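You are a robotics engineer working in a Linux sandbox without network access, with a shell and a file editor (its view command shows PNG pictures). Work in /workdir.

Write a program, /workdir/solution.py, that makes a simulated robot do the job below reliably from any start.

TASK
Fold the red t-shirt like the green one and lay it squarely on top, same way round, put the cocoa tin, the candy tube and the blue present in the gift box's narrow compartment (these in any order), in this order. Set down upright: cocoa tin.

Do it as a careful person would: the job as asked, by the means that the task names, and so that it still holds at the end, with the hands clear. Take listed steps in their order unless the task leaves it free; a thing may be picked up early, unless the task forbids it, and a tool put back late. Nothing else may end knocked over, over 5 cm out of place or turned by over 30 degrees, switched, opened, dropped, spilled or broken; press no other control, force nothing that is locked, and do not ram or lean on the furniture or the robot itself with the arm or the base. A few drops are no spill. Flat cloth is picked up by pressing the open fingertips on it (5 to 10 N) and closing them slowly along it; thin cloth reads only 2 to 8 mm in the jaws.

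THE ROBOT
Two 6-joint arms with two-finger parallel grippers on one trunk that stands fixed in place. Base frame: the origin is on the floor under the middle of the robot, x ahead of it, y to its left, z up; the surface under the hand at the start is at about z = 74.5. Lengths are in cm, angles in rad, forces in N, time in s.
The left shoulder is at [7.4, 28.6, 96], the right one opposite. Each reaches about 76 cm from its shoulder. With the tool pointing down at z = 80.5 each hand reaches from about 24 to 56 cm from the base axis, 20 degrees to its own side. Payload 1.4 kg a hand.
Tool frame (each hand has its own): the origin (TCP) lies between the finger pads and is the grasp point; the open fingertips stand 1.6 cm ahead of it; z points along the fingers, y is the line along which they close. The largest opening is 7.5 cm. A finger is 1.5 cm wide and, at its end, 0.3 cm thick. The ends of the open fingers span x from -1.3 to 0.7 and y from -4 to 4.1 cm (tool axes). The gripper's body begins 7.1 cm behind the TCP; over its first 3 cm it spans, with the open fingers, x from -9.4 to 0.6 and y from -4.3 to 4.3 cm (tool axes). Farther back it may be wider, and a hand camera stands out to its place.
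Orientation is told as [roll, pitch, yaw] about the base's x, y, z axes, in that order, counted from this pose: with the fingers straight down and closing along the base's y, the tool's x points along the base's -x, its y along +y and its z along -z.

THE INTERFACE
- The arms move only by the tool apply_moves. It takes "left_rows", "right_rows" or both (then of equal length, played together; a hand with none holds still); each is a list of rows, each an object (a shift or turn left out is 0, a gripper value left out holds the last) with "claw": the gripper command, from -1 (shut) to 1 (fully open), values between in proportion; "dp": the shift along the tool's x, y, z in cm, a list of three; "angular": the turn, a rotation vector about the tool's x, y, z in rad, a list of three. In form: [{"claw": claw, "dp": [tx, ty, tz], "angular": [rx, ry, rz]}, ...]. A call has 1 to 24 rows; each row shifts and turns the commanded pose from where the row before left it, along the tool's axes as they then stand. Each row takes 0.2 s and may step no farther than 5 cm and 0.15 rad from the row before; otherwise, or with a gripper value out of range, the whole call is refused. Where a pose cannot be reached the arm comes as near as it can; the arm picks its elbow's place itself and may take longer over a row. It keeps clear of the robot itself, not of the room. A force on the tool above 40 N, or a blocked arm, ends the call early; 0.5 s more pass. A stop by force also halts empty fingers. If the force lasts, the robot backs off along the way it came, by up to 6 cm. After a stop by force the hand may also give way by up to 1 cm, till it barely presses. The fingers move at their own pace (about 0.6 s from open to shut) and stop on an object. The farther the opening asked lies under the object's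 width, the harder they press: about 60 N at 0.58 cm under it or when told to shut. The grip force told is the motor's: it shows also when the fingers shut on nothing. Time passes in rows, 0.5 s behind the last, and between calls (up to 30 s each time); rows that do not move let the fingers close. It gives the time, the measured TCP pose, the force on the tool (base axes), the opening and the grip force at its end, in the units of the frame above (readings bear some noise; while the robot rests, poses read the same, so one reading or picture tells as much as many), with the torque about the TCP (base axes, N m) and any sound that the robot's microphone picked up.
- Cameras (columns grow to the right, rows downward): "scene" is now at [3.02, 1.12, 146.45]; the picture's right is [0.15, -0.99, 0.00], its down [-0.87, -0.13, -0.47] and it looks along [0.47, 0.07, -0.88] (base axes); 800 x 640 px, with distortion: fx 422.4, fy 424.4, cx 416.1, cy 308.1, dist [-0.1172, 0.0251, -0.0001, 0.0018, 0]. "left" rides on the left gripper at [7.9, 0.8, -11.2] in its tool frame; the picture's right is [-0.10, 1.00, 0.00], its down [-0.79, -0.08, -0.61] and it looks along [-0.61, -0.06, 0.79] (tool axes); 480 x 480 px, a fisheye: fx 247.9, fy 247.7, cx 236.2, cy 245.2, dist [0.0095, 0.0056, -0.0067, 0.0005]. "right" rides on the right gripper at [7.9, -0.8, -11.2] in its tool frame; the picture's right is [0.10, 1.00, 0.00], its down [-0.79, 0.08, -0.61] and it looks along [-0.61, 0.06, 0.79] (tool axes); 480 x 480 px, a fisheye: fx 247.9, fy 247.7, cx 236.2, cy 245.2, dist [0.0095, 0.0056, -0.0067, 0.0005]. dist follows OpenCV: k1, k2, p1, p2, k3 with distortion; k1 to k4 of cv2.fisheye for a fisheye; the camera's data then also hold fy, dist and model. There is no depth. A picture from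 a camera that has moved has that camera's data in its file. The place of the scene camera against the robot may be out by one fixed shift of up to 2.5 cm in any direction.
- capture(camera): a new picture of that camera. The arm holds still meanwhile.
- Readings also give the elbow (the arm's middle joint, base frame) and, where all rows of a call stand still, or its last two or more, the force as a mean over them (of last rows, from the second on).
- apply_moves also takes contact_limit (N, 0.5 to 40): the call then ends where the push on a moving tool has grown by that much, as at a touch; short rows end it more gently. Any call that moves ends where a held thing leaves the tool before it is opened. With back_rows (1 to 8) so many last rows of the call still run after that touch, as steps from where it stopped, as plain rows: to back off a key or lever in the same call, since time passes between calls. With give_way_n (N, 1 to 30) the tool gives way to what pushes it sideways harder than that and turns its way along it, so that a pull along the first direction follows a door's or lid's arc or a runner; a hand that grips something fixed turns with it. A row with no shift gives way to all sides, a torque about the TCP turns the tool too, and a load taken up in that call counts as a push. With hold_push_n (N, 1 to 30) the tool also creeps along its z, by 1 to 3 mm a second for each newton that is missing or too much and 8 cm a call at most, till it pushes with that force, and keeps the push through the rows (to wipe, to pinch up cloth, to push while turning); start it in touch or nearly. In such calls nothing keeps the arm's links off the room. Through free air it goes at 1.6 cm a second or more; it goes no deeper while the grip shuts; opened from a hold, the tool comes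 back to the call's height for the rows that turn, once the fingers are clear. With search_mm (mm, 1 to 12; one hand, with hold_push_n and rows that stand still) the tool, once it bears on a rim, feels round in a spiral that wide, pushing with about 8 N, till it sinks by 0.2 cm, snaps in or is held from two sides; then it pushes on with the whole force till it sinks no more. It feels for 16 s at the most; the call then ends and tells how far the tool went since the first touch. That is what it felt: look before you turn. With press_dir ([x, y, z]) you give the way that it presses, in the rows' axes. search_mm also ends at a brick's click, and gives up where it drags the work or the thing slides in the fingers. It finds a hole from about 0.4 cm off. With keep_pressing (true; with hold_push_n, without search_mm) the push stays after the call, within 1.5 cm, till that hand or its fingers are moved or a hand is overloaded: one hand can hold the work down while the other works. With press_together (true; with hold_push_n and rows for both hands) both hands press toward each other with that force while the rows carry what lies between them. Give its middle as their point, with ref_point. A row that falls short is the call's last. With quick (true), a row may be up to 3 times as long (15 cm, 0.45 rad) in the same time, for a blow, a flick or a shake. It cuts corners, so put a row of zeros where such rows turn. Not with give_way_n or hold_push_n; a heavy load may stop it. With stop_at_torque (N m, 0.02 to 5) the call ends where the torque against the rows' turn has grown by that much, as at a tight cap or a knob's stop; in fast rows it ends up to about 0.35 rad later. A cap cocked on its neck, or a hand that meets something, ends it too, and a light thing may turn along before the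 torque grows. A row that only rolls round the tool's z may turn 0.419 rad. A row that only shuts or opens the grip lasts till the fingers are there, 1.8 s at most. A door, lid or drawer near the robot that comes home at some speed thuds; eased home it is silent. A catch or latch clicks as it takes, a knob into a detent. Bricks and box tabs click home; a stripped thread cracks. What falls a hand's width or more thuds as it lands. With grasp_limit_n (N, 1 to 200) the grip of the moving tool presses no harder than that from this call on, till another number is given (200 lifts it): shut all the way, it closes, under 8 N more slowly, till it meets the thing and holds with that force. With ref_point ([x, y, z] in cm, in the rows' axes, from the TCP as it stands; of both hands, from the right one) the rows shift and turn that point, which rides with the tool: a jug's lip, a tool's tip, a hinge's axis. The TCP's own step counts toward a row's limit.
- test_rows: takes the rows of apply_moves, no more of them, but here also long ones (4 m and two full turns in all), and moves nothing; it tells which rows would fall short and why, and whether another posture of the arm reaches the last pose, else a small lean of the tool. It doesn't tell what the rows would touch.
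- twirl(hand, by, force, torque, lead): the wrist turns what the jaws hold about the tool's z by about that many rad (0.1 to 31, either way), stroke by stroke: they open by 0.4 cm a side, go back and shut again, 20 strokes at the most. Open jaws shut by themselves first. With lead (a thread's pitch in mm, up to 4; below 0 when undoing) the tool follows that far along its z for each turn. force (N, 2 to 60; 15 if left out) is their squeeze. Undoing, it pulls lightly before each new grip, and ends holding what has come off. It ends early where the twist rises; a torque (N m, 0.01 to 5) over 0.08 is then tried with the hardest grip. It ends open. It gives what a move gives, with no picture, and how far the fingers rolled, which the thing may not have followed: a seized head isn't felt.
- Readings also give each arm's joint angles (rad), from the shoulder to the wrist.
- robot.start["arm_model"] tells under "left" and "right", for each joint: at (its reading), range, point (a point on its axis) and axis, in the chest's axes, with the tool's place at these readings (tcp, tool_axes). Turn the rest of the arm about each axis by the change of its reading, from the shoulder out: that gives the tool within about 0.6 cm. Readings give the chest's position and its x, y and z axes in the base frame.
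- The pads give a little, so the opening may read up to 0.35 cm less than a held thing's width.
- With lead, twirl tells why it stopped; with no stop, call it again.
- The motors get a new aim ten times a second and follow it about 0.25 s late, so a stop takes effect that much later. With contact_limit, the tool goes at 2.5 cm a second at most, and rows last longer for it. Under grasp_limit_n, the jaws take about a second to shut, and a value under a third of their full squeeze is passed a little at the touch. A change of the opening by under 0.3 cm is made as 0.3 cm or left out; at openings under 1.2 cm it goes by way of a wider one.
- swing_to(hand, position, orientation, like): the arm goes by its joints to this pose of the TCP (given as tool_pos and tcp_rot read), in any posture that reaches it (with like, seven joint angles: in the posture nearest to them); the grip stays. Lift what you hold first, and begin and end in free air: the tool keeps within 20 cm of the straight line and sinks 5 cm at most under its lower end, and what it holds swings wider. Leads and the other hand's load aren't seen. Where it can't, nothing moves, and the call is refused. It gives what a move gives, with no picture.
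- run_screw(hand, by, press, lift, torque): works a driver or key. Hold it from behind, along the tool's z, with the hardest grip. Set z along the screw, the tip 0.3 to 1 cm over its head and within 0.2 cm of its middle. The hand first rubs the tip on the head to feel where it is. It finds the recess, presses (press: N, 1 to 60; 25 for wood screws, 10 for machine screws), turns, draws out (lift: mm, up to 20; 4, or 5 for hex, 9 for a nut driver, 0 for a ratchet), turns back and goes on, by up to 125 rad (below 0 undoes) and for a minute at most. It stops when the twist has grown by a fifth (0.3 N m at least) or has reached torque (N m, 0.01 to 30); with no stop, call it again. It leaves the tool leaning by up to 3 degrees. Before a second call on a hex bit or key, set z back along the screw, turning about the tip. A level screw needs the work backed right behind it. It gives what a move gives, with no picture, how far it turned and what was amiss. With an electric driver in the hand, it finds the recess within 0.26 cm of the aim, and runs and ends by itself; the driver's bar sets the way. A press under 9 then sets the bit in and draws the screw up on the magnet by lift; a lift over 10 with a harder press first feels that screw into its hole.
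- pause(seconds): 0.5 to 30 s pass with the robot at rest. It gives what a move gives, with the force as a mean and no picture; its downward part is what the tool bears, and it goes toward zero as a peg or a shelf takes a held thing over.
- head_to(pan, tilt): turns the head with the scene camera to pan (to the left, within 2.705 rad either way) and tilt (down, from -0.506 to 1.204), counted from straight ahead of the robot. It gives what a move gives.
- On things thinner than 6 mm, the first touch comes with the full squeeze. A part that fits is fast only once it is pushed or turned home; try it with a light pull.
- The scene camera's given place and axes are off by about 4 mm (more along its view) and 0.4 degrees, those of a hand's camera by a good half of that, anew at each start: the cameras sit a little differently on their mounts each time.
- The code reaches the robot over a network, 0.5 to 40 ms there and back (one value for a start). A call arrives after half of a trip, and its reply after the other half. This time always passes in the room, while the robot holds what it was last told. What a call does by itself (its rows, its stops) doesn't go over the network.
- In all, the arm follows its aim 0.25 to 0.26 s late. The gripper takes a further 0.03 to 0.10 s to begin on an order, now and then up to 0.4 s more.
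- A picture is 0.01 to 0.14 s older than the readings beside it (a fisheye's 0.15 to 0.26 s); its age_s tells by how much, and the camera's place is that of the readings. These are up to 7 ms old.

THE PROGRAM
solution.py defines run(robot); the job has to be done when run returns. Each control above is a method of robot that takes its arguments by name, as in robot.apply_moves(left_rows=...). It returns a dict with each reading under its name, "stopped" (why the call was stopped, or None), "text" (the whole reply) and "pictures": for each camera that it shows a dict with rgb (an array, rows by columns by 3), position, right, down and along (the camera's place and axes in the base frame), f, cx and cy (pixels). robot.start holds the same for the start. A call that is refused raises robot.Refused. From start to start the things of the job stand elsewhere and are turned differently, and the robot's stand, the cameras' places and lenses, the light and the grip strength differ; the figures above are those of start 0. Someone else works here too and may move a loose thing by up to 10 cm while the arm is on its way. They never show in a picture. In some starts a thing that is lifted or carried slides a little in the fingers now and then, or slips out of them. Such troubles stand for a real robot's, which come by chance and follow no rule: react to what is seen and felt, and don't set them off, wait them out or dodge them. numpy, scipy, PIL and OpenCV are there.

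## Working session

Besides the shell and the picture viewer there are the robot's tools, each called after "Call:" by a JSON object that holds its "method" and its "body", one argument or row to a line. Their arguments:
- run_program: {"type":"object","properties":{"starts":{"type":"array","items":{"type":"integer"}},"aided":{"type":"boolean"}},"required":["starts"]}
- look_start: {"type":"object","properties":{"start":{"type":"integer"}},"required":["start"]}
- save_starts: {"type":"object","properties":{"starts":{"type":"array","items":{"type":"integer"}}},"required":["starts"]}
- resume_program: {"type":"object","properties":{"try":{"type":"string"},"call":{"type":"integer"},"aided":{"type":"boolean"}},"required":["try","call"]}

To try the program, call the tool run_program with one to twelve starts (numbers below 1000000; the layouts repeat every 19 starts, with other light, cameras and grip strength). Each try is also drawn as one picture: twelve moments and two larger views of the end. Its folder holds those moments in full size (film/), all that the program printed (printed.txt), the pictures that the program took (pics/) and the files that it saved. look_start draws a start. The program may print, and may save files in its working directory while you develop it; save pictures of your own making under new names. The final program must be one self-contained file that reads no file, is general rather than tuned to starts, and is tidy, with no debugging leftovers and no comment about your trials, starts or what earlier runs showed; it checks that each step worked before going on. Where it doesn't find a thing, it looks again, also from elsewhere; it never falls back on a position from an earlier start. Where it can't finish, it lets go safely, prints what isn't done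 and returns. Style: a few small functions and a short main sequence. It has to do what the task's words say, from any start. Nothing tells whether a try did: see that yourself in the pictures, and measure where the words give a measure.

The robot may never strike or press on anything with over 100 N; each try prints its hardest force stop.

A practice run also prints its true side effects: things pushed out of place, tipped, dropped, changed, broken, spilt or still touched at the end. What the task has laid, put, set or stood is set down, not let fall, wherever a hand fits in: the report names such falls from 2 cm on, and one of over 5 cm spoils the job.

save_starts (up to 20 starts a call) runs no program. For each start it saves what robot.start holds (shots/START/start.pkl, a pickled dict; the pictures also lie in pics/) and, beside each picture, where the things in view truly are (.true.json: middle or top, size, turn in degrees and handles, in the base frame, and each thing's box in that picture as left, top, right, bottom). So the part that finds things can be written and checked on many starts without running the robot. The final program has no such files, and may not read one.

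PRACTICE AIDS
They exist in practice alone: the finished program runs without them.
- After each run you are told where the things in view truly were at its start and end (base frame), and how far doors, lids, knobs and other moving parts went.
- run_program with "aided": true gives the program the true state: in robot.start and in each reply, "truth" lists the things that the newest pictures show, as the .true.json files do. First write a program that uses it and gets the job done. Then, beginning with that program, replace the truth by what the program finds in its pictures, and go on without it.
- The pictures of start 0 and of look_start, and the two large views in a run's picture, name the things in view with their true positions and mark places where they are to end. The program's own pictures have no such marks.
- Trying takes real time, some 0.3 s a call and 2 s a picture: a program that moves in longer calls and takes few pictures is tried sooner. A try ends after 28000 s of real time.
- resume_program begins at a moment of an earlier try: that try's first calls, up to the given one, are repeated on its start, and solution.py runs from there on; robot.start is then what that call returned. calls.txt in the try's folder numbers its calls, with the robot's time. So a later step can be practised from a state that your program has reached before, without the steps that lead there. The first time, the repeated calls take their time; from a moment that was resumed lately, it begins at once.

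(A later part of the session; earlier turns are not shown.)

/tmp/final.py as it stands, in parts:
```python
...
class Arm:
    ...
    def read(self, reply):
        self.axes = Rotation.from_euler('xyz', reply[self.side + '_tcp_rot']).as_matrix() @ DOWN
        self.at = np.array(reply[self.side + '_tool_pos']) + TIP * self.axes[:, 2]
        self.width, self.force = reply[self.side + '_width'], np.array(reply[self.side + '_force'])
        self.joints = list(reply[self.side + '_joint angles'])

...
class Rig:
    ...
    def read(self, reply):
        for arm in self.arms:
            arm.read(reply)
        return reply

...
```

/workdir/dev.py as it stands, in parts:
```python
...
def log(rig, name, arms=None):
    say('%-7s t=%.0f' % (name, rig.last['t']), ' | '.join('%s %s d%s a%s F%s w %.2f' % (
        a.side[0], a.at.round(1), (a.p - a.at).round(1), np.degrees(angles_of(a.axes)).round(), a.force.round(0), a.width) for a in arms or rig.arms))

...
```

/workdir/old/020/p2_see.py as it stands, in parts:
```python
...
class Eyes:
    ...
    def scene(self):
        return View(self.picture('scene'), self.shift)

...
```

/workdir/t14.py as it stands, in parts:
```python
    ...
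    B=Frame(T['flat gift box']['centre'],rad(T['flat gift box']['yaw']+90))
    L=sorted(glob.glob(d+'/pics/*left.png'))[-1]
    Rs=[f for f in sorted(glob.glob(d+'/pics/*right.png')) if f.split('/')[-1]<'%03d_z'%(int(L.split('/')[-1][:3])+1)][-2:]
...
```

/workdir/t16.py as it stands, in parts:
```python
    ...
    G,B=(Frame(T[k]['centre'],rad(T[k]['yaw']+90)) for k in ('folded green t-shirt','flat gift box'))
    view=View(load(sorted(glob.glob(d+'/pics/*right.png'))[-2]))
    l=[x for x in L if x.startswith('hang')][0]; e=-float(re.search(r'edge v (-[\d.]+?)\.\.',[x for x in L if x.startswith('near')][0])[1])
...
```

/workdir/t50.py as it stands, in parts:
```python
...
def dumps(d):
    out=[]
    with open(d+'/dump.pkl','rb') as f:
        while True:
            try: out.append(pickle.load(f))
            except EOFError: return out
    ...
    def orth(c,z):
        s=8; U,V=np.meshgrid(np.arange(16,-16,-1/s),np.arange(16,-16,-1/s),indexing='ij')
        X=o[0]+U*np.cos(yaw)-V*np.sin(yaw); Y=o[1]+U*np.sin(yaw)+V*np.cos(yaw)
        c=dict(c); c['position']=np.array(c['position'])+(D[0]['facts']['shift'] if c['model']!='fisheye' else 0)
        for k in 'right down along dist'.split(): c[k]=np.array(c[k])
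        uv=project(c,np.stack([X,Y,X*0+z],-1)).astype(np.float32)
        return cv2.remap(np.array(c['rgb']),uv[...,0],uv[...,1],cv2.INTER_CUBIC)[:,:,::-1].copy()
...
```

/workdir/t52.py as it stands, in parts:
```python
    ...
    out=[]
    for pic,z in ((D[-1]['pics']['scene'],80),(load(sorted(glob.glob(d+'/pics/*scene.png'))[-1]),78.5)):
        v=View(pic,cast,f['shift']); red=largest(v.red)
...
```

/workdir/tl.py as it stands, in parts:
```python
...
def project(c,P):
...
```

```bash
cd /workdir; mkdir -p old/052; cp p*.py main*.py old/052/
cat > skew.py <<'E'
import sys,glob,re,numpy as np
for d in sorted([d for r in sys.argv[1:] for d in glob.glob(f'runs/{r}_*')],key=lambda d:int(d.split('start')[1])):
    L=open(d+'/log.txt').read().splitlines(); n=int(d.split('start')[1])
    ang=lambda l:[np.array(a.split(),float) for a in re.findall(r' a\[(.*?)\]',l)]
    Rp=ang([l for l in L if l.startswith('shut') and '|' not in l and ' r [' in l][-1])[0]
    Lp=ang([l for l in L if l.startswith('shut') and '|' not in l and ' l [' in l][-1])[0]
    m=[l for l in L if l.startswith('mid')]; la=[l for l in L if l.startswith('LAID')]
    print(n,'L%d'%(n%19),'Lp',Lp[1],'Rp',Rp[1],'mid',[a[1] for a in ang(m[0])],'laid',[a[1] for a in ang(la[-1])],[l for l in L if l.startswith('corner')][-1],'w',re.findall(r' w (\S+)',la[-1]),'|',' '.join(l[4:].replace(' tilt ','/') for l in L if re.match(r'off \S+ tilt',l)),'retries',sum(l.startswith('RETRY') for l in L))
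E
python skew.py 052 | sed 's/np.float64//g; s/[()]//g'; python ext.py -v 052; python t52.py 052; python fin.py v/f.png 6 10 79 $(ls -d runs/052_* | sort -t t -k3 -n)
```

```text
23 L4 Lp 4.0 Rp 24.0 mid [1.0, 23.0] laid [-7.0, 23.0] corner 21.9 -3.3 w ['0.55', '0.68'] | -0.7/0.0 retries 0
28 L9 Lp 0.0 Rp 28.0 mid [4.0, 29.0] laid [5.0, 37.0] corner 21.3 -2.3 w ['0.78', '0.78'] | 0.3/0.0 retries 0
29 L10 Lp 2.0 Rp 15.0 mid [-2.0, 17.0] laid [-10.0, 20.0] corner 21.6 -1.3 w ['0.78', '0.65'] | -1.9/0.0 0.4/0.8 retries 0
30 L11 Lp 8.0 Rp 33.0 mid [1.0, 36.0] laid [-4.0, 24.0] corner 20.9 -0.2 w ['0.72', '0.45'] | 1.1/0.0 0.5/-0.4 retries 0
33 L14 Lp 7.0 Rp 31.0 mid [4.0, 31.0] laid [3.0, 42.0] corner 22.5 -3.1 w ['0.63', '0.63'] | 0.9/0.0 retries 0
35 L16 Lp 1.0 Rp 17.0 mid [14.0, 19.0] laid [33.0, 30.0] corner 21.0 -5.7 w ['0.62', '0.66'] | 2.0/0.0 1.0/-0.8 retries 0
42 L4 Lp 7.0 Rp 30.0 mid [2.0, 29.0] laid [-7.0, 24.0] corner 20.6 -1.4 w ['0.64', '0.64'] | -1.6/0.0 -0.1/0.7 retries 0
47 L9 Lp 4.0 Rp 36.0 mid [5.0, 39.0] laid [5.0, 44.0] corner 20.8 -0.9 w ['0.81', '0.64'] | -0.4/0.0 retries 0
49 L11 Lp 4.0 Rp 37.0 mid [0.0, 37.0] laid [-5.0, 25.0] corner 24.6 -1.3 w ['0.70', '0.65'] | -1.4/0.0 0.4/0.6 retries 0
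52 L14 Lp 9.0 Rp 22.0 mid [6.0, 23.0] laid [11.0, 42.0] corner 23.6 -4.8 w ['0.78', '0.66'] | 2.6/0.0 0.7/-1.0 retries 0
68 L11 Lp 5.0 Rp 37.0 mid [0.0, 37.0] laid [-6.0, 25.0] corner 21.5 -0.3 w ['0.61', '0.62'] | 0.6/0.0 retries 0
71 L14 Lp 11.0 Rp 38.0 mid [5.0, 37.0] laid [3.0, 43.0] corner 22.4 -4.9 w ['0.79', '0.68'] | -1.8/0.0 -0.9/0.7 retries 0
  23 -11.6  10.3  -9.9   8.5  22.0  18.4  -9.6   8.3  -1.1   0.1  -1.1  18.2   9.5
  28 -10.9  12.2  -8.4  10.1  23.2  18.6  -8.3   9.2   0.9   5.2   1.2  18.4   9.2
  29 -10.5  11.6  -7.9  10.1  22.1  18.0  -7.8   9.6   0.8   5.1  -0.0  18.0   9.1
  30 -11.4  10.7  -7.9   9.8  22.2  17.7  -7.2   9.3   5.6   3.9   2.4  17.3   8.8
  33 -11.0  10.6  -9.3   8.5  21.6  17.8  -8.7   8.3  -6.7  -0.4   0.3  17.8   9.1
  35 -10.6  11.3 -10.0   9.6  21.9  19.6  -9.7   9.2   1.7  -3.5   1.5  19.6   9.4
  42 -11.5  10.0  -8.0  12.2  21.5  20.2  -6.8  11.7  -7.5   7.7  -4.1  20.0   8.8
  47 -11.9  11.9  -8.8  10.1  23.8  19.0  -8.3   9.7  -5.2   2.1  -5.0  19.3   8.9
  49 -11.0  10.5  -8.2   9.6  21.5  17.9  -8.0   9.2  -1.9   0.4  -2.0  17.7   9.0
  52 -11.1  11.6  -9.6   9.0  22.7  18.6  -8.6   8.6 -14.4  -2.3  -0.9  18.4   8.6
  68 -11.3  10.6 -10.2   8.9  21.9  19.1  -9.8   8.4  -4.2   5.4  -1.8  19.1   9.0
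  71 -12.4  11.3 -10.0   9.4  23.6  19.4  -9.5   8.7  -4.8  -4.8  -5.5  18.5   9.3
052   umin  umax  vmin  vmax   len   wid  Rmid  Lmid  Rang  Lang  rect rectw fill
     -11.3  11.1  -9.0   9.7  22.3  18.7  -8.5   9.2  -3.1   1.6  -1.3  18.5   9.1
       0.5   0.7   0.9   1.0   0.8   0.8   0.9   0.9   5.0   3.8   2.4   0.8   0.2
052 23   6.7   7.7   7.3  -9.5 -10.1 -10.2  -0.8 |   8.5   8.5   8.1  -9.1  -9.4  -9.6   0.3 |   1.7   0.8   0.8   0.4   0.6   0.6   1.0
052 28   7.2   8.1   8.7  -8.4  -8.7  -8.4   0.3 |   8.9   9.2   9.9  -8.1  -8.2  -8.0   1.2 |   1.7   1.1   1.1   0.2   0.5   0.4   0.9
052 29   7.2   8.7   8.3  -8.0  -8.4  -8.2   0.5 |   9.3  10.2   9.5  -7.6  -7.7  -7.4   2.0 |   2.1   1.5   1.2   0.4   0.8   0.8   1.5
052 30   6.7   7.9   8.1  -8.1  -8.3  -6.8  -0.2 |   9.0   9.4   9.6  -7.4  -7.3  -5.9   2.0 |   2.3   1.5   1.5   0.7   1.0   0.9   2.2
052 33   7.3   7.7   7.2  -7.8  -9.0  -9.6  -0.8 |   8.6   8.6   8.3  -7.6  -8.5  -8.9   0.4 |   1.3   0.9   1.1   0.2   0.5   0.6   1.2
052 35   7.9   8.2   8.0  -9.4  -9.5  -9.3   0.1 |   9.7   9.4   8.8  -9.5  -9.4  -9.1   0.5 |   1.9   1.2   0.8  -0.1   0.1   0.2   0.4
052 42   8.8   9.9   8.6  -7.7  -7.8  -9.2  -0.7 |  10.9  12.1  11.7  -5.9  -6.2  -6.7   2.8 |   2.1   2.2   3.1   1.8   1.7   2.5   3.6
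052 47   7.7   8.6   8.7  -8.1  -9.1  -9.4   0.8 |   9.6   9.8   9.9  -7.6  -8.4  -8.8   2.2 |   1.9   1.2   1.2   0.5   0.8   0.7   1.5
052 49   7.4   7.6   6.5  -8.5  -9.2  -9.5  -0.9 |   9.3   9.4   8.5  -7.6  -8.0  -7.8   1.7 |   1.9   1.8   2.0   1.0   1.2   1.6   2.5
052 52   7.9   8.2   8.3  -6.8  -9.0  -9.4  -0.4 |   9.2   8.7   8.7  -6.6  -8.8  -9.1   0.7 |   1.3   0.5   0.4   0.2   0.2   0.4   1.1
052 68   6.4   8.0   7.6  -9.2  -9.9 -10.2  -0.8 |   8.0   8.5   8.6  -9.2  -9.8 -10.0  -0.4 |   1.5   0.5   1.0   0.0   0.2   0.2   0.4
052 71   8.4   7.9   7.4  -9.3 -10.0 -10.2  -0.0 |   9.6   8.9   8.2  -8.5  -9.3  -9.6   1.6 |   1.2   1.0   0.8   0.7   0.8   0.7   1.6
         7.5   8.2   7.9  -8.4  -9.1  -9.2  -0.2 |   9.2   9.4   9.1  -7.9  -8.4  -8.4   1.2 |   1.7   1.2   1.2   0.5   0.7   0.8   1.5
         0.7   0.6   0.7   0.8   0.7   1.0   0.5 |   0.7   1.0   1.0   1.0   1.0   1.2   0.9 |   0.3   0.5   0.7   0.5   0.4   0.6   0.9
```

View /workdir/v/f.png

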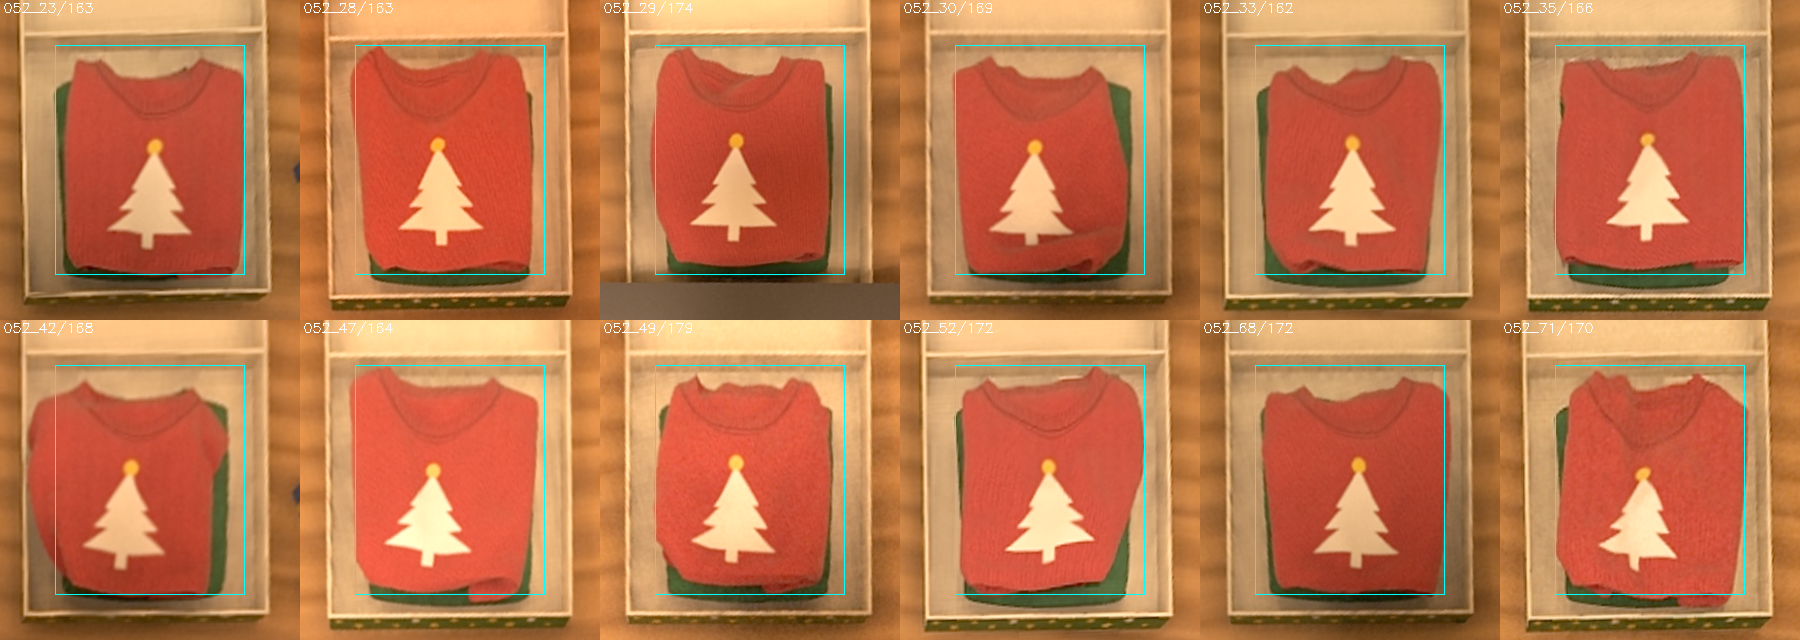

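```bash
cd /workdir; cat > t53.py <<'E'
import sys,glob,re,numpy as np
rows=[]
for d in sorted([d for r in sys.argv[1:] for d in glob.glob(f'runs/{r}_*')],key=lambda d:int(d.split('start')[1])):
    L=open(d+'/log.txt').read().splitlines(); n=int(d.split('start')[1])
    P=[l for l in L if l.startswith('pat')]
    g=[float(x) for x in re.search(r'g\((\S+) (\S+) (\S+)°',[l for l in L if l.startswith('TRUE END')][0]).groups()]
    at=np.array([re.search(r' r \[(.*?)\]',l)[1].split() for l in P],float)
    a=np.radians(g[2]); v=(at[:,:2]-g[:2])@[-np.sin(a),np.cos(a)]
    nk=lambda t:[float(re.search(r'neck \[\s*\S+\s+(\S+?)\s*\]',l)[1]) for l in L if l.startswith('TRUE '+t)]
    top=[float(l.split()[-1]) for l in L if l.startswith('TRUE GONE')][0]
    sh=nk('END')[0]-nk('GONE')[0]
    rows.append([at[:3,2].mean(),at[3:6,2].mean(),at[6:,2].mean(),v[:3].mean(),top,nk('GONE')[0]-nk('LAID')[0],sh,g[0]])
    print(d[5:8],n,' '.join('%5.1f'%x for x in rows[-1]))
A=np.array(rows); print(A.mean(0).round(2),A.std(0).round(2)); print(np.corrcoef(A.T)[6].round(2))
M=np.c_[A[:,[1,3,4]],np.ones(len(A))]; b=np.linalg.lstsq(M,A[:,6],rcond=None)[0]; print(b,(A[:,6]-M@b).std())
E
python t53.py 049 051 052
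```

```text
052 23  78.5  78.1  78.2   5.5  82.2  -0.3   1.1  39.0
051 28  78.5  78.4  78.4   6.0  81.8  -0.2   1.3  45.9
052 28  78.6  78.3  78.3   6.2  82.0  -0.1   1.1  45.9
052 29  78.1  77.9  78.1   4.1  82.2   0.3   1.4  30.1
051 30  78.4  78.3  78.3   7.1  82.1   0.5   2.2  38.3
052 30  78.5  78.4  78.4   6.8  82.1   0.9   1.3  38.3
051 33  78.6  78.2  78.3   6.8  82.1   0.8   1.3  50.0
052 33  78.4  78.4  78.5   6.8  82.0   1.0   1.1  50.0
051 35  78.1  78.0  78.0   4.9  82.2   0.2   1.1  47.9
052 35  78.2  78.0  78.0   5.0  82.8   0.0   0.3  47.9
051 41  78.4  78.2  78.3   5.4  82.4  -0.2   0.9  41.4
051 42  78.3  78.0  78.1   5.2  82.2  -0.1   3.1  39.0
052 42  78.4  77.9  78.1   5.2  82.2   0.5   3.2  39.0
051 43  78.2  77.9  78.1   4.9  82.2  -0.2   1.6  41.7
051 45  77.9  77.8  77.8   4.7  81.9   0.0   0.3  35.9
051 47  78.5  78.2  78.3   6.0  82.1  -0.2   1.4  45.9
052 47  78.5  78.2  78.3   6.1  82.0  -0.1   1.1  45.9
051 49  78.5  78.3  78.4   6.6  82.3  -0.3   2.0  38.3
052 49  78.5  78.3  78.3   6.5  82.4  -0.1   1.8  38.3
051 52  78.3  78.4  78.4   6.3  82.8   0.1   1.2  50.0
052 52  78.5  78.4  78.5   6.3  82.0   1.2   0.5  50.0
051 54  78.1  78.0  77.9   5.1  82.9  -0.4   0.6  47.9
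049 68  78.4  78.1  78.2   7.3  82.7   0.4   1.9  38.3
052 68  78.4  78.4  78.3   7.4  82.2   0.1   0.7  38.3
049 71  78.6  78.3  78.4   6.6  82.2   0.2   1.2  50.0
052 71  78.6  78.3  78.5   6.6  82.2   0.4   1.0  50.0
049 75  78.3  78.2  78.2   5.7  82.4   1.1   0.6  49.9
049 79  78.5  78.2  78.3   5.8  81.9  -0.3   1.0  41.4
049 80  78.2  78.0  78.2   6.1  82.2   0.3   0.9  39.0
049 85  78.5  78.3  78.3   6.0  81.8   0.0   1.4  45.9
049 86  78.1  77.9  78.0   4.4  82.6   0.2   1.5  30.1
049 87  78.6  78.3  78.3   7.1  82.8  -0.3   2.1  38.3
049 88  78.3  78.1  78.1   5.6  82.2   0.1   0.7  48.4
049 90  78.4  78.3  78.2   6.7  81.7  -0.1   0.7  50.0
049 91  78.5  78.3  78.3   6.2  82.1   0.4   1.6  42.0
049 93  78.0  77.8  77.9   3.9  81.9   0.0   0.0  41.5
[78.38 78.18 78.23  5.92 82.22  0.16  1.26 43.05] [0.18 0.19 0.18 0.89 0.3  0.42 0.68 5.64]
[ 0.28  0.04  0.22  0.2   0.12 -0.04  1.   -0.38]
[-1.36518926  0.39713926  0.15618018 92.79621195] 0.6474447447553944
```

```bash
cd /workdir; sed -n '/^expect/,$p' runs/052_start42/log.txt | grep -v "^place\|^box\|^   off" | sed -E 's/ g\([^)]*\)//' | cut -c1-210 | head -48
```

```text
expect (14.1 13.2 7°)
TRUE  corners [[33.9, 25.4], [23.9, 20.6], [21.5, -5.0], [44.0, -4.7]] own [[39.0, -3.7], [36.6, 14.5], [33.9, 25.4], [33.7, 10.0]] neck [42.6  0.2] top 79.8
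near 21.3 edge v -5.7..-6.3
fix left [ 0.2 -0.8  0.6] [-1. -5. -4.] 0.99 268
fix left [ 0.8 -0.8  0.1] [-1. -1. -4.] 0.99 339
down    t=97 l [50.1 13.8 75.6] d[-1.2  0.6 -3.7] a[8. 7. 5.] F[-1.  1. 10.] w 5.79
shut    t=100 l [50.  15.1 75.6] d[-1.5  2.  -3.6] a[7. 7. 4.] F[ 2. -4. 14.] w 0.77
   widths [0.74]
fix right [-0.  -0.5 -0.3] [-0. -0. -1.] 1.0 378
corner 20.6 -1.4
down    t=117 r [36.8 15.3 75.9] d[-2.4 -3.9 -6. ] a[18. 31.  8.] F[-1. -2. 13.] w 5.50
shut    t=120 r [36.6 17.6 76.1] d[-2.5 -3.6 -6.2] a[18. 30.  8.] F[-3. -6. 15.] w 0.74
   widths [0.67]
hang    t=128 l [ 42.7  -6.3 106.8] d[ 0.7 -0.1  1.1] a[  9.  -1. -45.] F[-1.  0. -1.] w 0.64 | r [ 30.4  -8.5 108.5] d[-0.5 -0.4 -0.1] a[18. 30.  5.] F[2. 3. 1.] w 0.67
mid     t=132 l [ 44.3 -17.8  94.3] d[ 0.9 -0.3 -0.9] a[  7.   2. -46.] F[-3.  1.  0.] w 0.64 | r [ 32.3 -22.6  93.9] d[-0.2 -0.  -0.1] a[18. 29.  5.] F[1. 2. 1.] w 0.67
fix right [-0.1  0.6 -0. ] [ 1.  1. -0.] 0.94 211
off -1.6 tilt 0.0
TRUE MID corners [[7.3, -0.1], [-9.0, 1.3], [-10.0, -8.0], [10.6, -7.1]] own [[6.6, -6.0], [7.3, -0.9], [-2.5, 5.2], [2.6, -0.8]] neck [ 9.5 -7.4] top 96.4
hang    t=137 l [ 43.2  -6.9 106.6] d[0.2 0.4 1.9] a[ 10.  -0. -45.] F[ 1. -2. -1.] w 0.64 | r [ 30.2  -8.8 107.5] d[-0.3 -0.1  0.2] a[19. 30.  5.] F[ 0. -3. -3.] w 0.67
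mid     t=141 l [ 44.2 -17.6  94.2] d[ 1.1 -0.5 -0.2] a[  8.   0. -45.] F[-6.  4. -1.] w 0.64 | r [ 32.3 -22.6  93.5] d[-0.2 -0.1 -0.3] a[18. 29.  5.] F[3. 2. 1.] w 0.67
fix right [-0.1  0.6 -0.1] [ 2.  1. -0.] 0.96 216
off -0.1 tilt 0.7
TRUE MID corners [[8.2, -0.8], [-10.9, -1.1], [-10.1, -7.9], [9.4, -8.9]] own [[6.4, -5.7], [7.9, -1.7], [0.3, 4.6], [2.5, -0.7]] neck [ 9.  -6.9] top 96.4
LAID    t=152 l [43.4 -8.8 79.7] d[ 0.4  0.7 -1.7] a[  2.  -7. -36.] F[-1. -0.  2.] w 0.64 | r [ 31.2 -12.3  80.4] d[-0.6 -0.8 -0.5] a[ 21.  24. -21.] F[ 0. -1.  2.] w 0.64
TRUE LAID corners [[-8.2, 6.6], [-10.8, -7.1], [9.3, -8.0], [10.3, 3.8]] own [[6.6, 3.3], [7.9, -1.6], [0.2, 4.6], [3.2, -0.3]] neck [ 8.3 -2.6] top 82.1
open    t=153 l [43.4 -8.1 79.7] d[0.4 0.  1. ] a[  3.  -8. -36.] F[-3.  0. -0.] w 3.65 | r [ 30.1 -13.5  80.5] d[0.4 0.5 0.9] a[ 23.  21. -23.] F[-0.  0. -2.] w 3.65
TRUE OPEN corners [[8.3, 7.1], [-9.5, 6.0], [-10.7, -7.5], [9.1, -8.3]] own [[6.9, 3.1], [7.9, -1.6], [0.2, 4.5], [3.1, -0.3]] neck [ 8.7 -2.7] top 82.2
off     t=154 l [43.4 -5.4 79.9] d[0.1 0.1 1.6] a[  4.  -8. -35.] F[ 5. -2. -0.] w 3.65 | r [ 30.4 -10.2  82.4] d[-0.2 -0.1 -0.2] a[ 23.  22. -22.] F[-0. -3.  0.] w 3.65
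TRUE OFF corners [[8.2, 7.7], [-9.6, 6.2], [-10.6, -7.5], [9.1, -7.8]] own [[7.0, 3.2], [7.9, -1.6], [0.2, 4.5], [3.1, -0.3]] neck [ 8.8 -2.1] top 82.1
GONE    t=161 l [22.1 49.4 97.9] d[-0.1  0.6  0.1] a[51.  0. -1.] F[-2. -2. -2.] w 3.65 | r [ 29.  -31.2 110.7] d[-0.   0.2  0.3] a[-1. 32. -0.] F[-0.  0. -3.] w 3.65
TRUE GONE corners [[8.2, 7.7], [-9.6, 6.3], [-10.6, -7.5], [9.1, -7.8]] own [[7.0, 3.3], [7.9, -1.6], [0.2, 4.5], [3.1, -0.3]] neck [ 8.8 -2.1] top 82.2
pat     t=167 r [ 31.2 -10.3  78.4] d[-0.3 -0.1 -1.4] a[ 8. 17. -1.] F[-3. -2.  9.] w 2.05
TRUE PAT corners [[8.3, 8.5], [-8.6, 8.2], [-11.4, -6.1], [9.2, -6.7]] own [[7.0, 3.6], [7.8, -1.5], [0.2, 4.7], [3.1, -0.1]] neck [ 7.6 -1.3] top 81.9
pat     t=172 r [37.8 -9.5 78.5] d[-0.5 -0.2 -1.8] a[ 7. 18. -0.] F[-1. -2.  7.] w 2.05
TRUE PAT corners [[8.6, 10.3], [-10.3, 7.7], [-11.2, -5.5], [9.5, -5.0]] own [[7.3, 4.1], [7.9, -1.5], [0.3, 4.7], [3.3, 0.2]] neck [8.  0.5] top 81.2
pat     t=178 r [44.3 -8.6 78.3] d[-0.7 -0.2 -2. ] a[ 7. 18. -0.] F[-1. -1.  5.] w 2.05
TRUE PAT corners [[8.7, 10.9], [-10.3, 7.8], [-11.2, -5.4], [10.1, -4.5]] own [[7.2, 4.1], [7.9, -1.4], [0.3, 4.8], [3.3, 0.3]] neck [9.2 1. ] top 81.1
pat     t=184 r [ 45.5 -19.4  77.9] d[-0.7 -0.  -1.4] a[ 6. 18. -1.] F[-0.  1.  3.] w 2.05
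TRUE PAT corners [[8.7, 10.8], [-10.3, 7.8], [-11.2, -5.4], [10.0, -4.7]] own [[7.2, 4.0], [8.0, -1.4], [0.3, 4.8], [3.3, 0.3]] neck [9.1 0.9] top 81.0
pat     t=188 r [ 39.2 -20.1  78. ] d[-0.8 -0.1 -1.2] a[ 7. 18. -0.] F[-1. -0.  4.] w 2.05
TRUE PAT corners [[8.8, 10.6], [-10.3, 7.8], [-11.2, -5.5], [9.9, -4.7]] own [[7.2, 4.0], [8.0, -1.4], [0.4, 4.8], [3.3, 0.3]] neck [9.2 0.8] top 81.0
pat     t=193 r [ 32.2 -20.9  77.9] d[-0.6 -0.4 -0.8] a[ 7. 18.  0.] F[0. 1. 4.] w 2.05
TRUE PAT corners [[8.8, 10.6], [-10.3, 7.7], [-11.3, -5.5], [9.9, -4.8]] own [[7.2, 3.9], [8.0, -1.4], [0.4, 4.8], [3.3, 0.2]] neck [9.1 0.8] top 81.0
pat     t=197 r [ 31.1 -15.9  78.1] d[-0.5 -0.3 -0.9] a[ 8. 17. -1.] F[-1. -0.  5.] w 2.05
TRUE PAT corners [[8.7, 10.7], [-10.5, 7.6], [-11.3, -5.5], [10.0, -4.8]] own [[7.1, 3.9], [8.0, -1.4], [0.4, 4.8], [3.3, 0.2]] neck [9.1 0.7] top 81.0
pat     t=201 r [ 30.6 -12.6  77.8] d[-0.4 -0.2 -0.7] a[ 7. 16. -1.] F[-2. -0.  4.] w 2.05
TRUE PAT corners [[8.6, 10.9], [-10.6, 7.3], [-11.5, -5.6], [9.9, -4.8]] own [[7.2, 4.0], [8.0, -1.4], [0.3, 4.8], [3.3, 0.2]] neck [8.9 0.9] top 80.9
pat     t=206 r [35.2 -9.3 78.4] d[-0.9 -0.8 -1.5] a[ 7. 19.  0.] F[1. 0. 6.] w 2.05
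```

```bash
cd /workdir; cat > t54.py <<'E'
import sys
from t50 import *
from tl import *
ims=[]
for a in sys.argv[1:]:
    r,n=a.split('/'); d=f'runs/{r}_start{n}'; D=dumps(d); o,yaw=D[0]['G']; fs=sorted(glob.glob(d+'/pics/*scene.png'))
    def orth(c,z):
        s=10; U,V=np.meshgrid(np.arange(16,-16,-1/s),np.arange(15,-15,-1/s),indexing='ij')
        X=o[0]+U*np.cos(yaw)-V*np.sin(yaw); Y=o[1]+U*np.sin(yaw)+V*np.cos(yaw)
        c=dict(c); c['position']=np.array(c['position'])+D[0]['facts']['shift']
        uv=project(c,np.stack([X,Y,X*0+z],-1)).astype(np.float32)
        return cv2.remap(np.array(c['rgb']),uv[...,0],uv[...,1],cv2.INTER_CUBIC)[:,:,::-1].copy()
    hand=sorted(glob.glob(d+'/pics/*right.png'))
    pre=[f for f in fs if f.split('/')[-1]<sorted(glob.glob(d+'/pics/*left.png'))[-2 if r!='051' else -3].split('/')[-1]][-1]
    from numpy import s_
    row=[cv2.resize(cv2.imread(pre)[200:400,250:437],(300,320),interpolation=cv2.INTER_CUBIC),cv2.resize(cv2.imread(hand[-1])[40:360,90:390],(300,320)),orth(D[-1]['pics']['scene'],79)]
    row=np.hstack(row); row=np.clip(255*(row/255.)**.75*1.1,0,255).astype('uint8'); cv2.putText(row,a,(3,14),0,0.5,(255,255,255),1); ims.append(row)
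cv2.imwrite('v/a.png',np.vstack([np.hstack(ims[i:i+2]) for i in range(0,len(ims),2)]))
E
python t54.py 052/42 052/23 052/52 052/30 052/49 052/35 052/33 052/71
```

```text
(no output)
```

View /workdir/v/a.png

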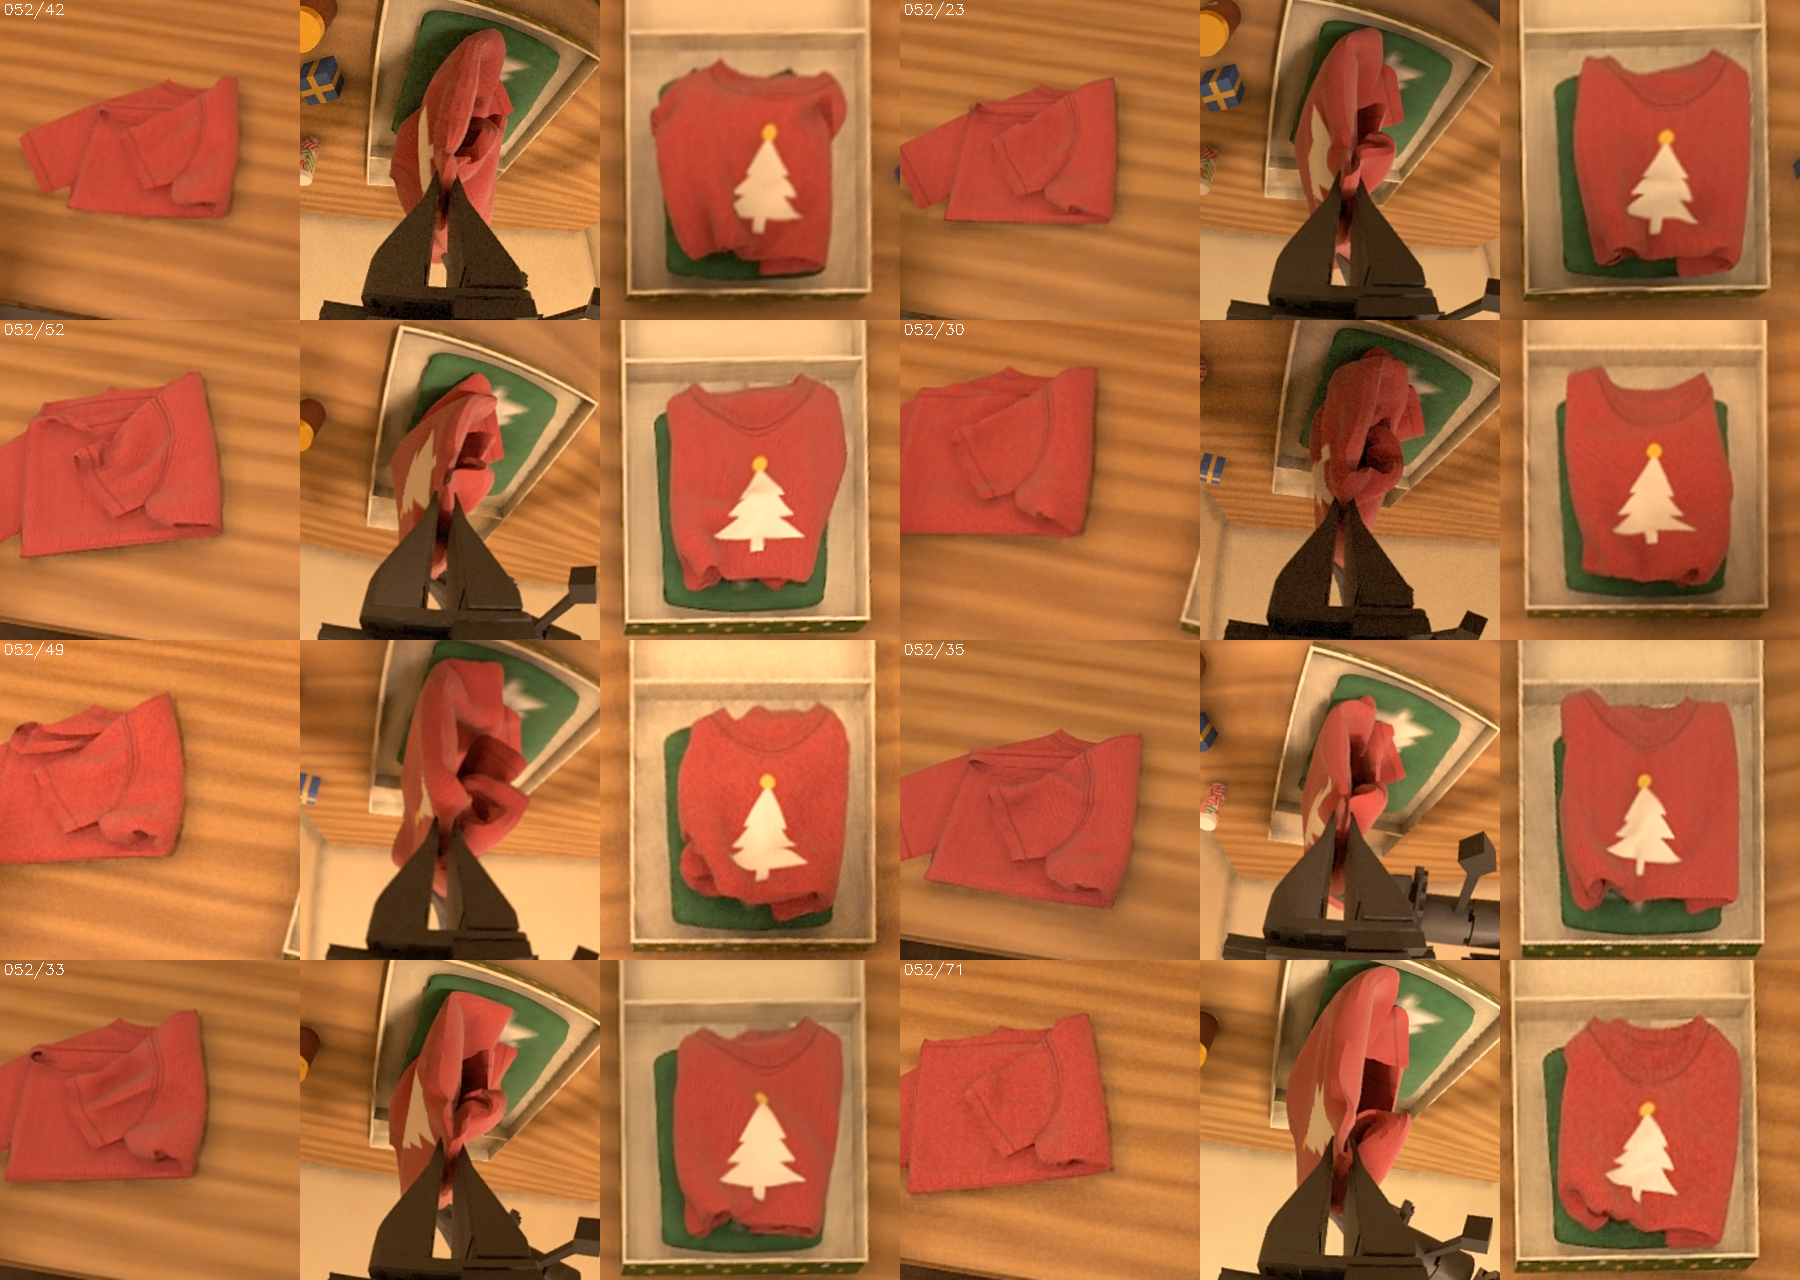

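```bash
cd /workdir && ls && wc -l p*.py main*.py solution.py
```

```text
build.sh
cal1.py
cal2.py
cal3.py
camerr.py
col.py
crop.py
des.py
dev.py
drag.py
ed.py
exp1.py
exp2.py
exp3.py
exp4.py
exp5.py
exp6.py
exp7.py
ext.py
fake.py
fin.py
fitcol.py
fitcol2.py
fitcol3.py
gsum.py
inh.py
kin.py
lib.py
lib2.py
main1.py
main2.py
main3.py
main4.py
main5.py
main6.py
main7.py
mid.py
mont.py
old
ort.py
p0_head.py
p1_arm.py
p2_see.py
p3_cloth.py
p4_items.py
pats.py
pics
plans.sh
reg.npy
reg.py
rp.py
runs
shots
skew.py
solution.py
start0
sum.py
t1.py
t10.py
t11.py
t12.py
t13.py
t14.py
t15.py
t16.py
t17.py
t18.py
t19.py
t2.py
t20.py
t21.py
t22.py
t23.py
t24.py
t25.py
t26.py
t27.py
t28.py
t29.py
t3.py
t30.py
t4.py
t40.py
t41.py
t42.py
t43.py
t44.py
t45.py
t46.py
t5.py
t50.py
t51.py
t52.py
t53.py
t54.py
t6.py
t7.py
t8.py
t9.py
tidy.py
tl.py
v
vis.py
    62 p0_head.py
   274 p1_arm.py
   316 p2_see.py
   290 p3_cloth.py
   382 p4_items.py
    10 pats.py
    36 main1.py
    11 main2.py
    15 main3.py
    29 main4.py
    34 main5.py
    27 main6.py
    23 main7.py
  1417 solution.py
  2926 total
```

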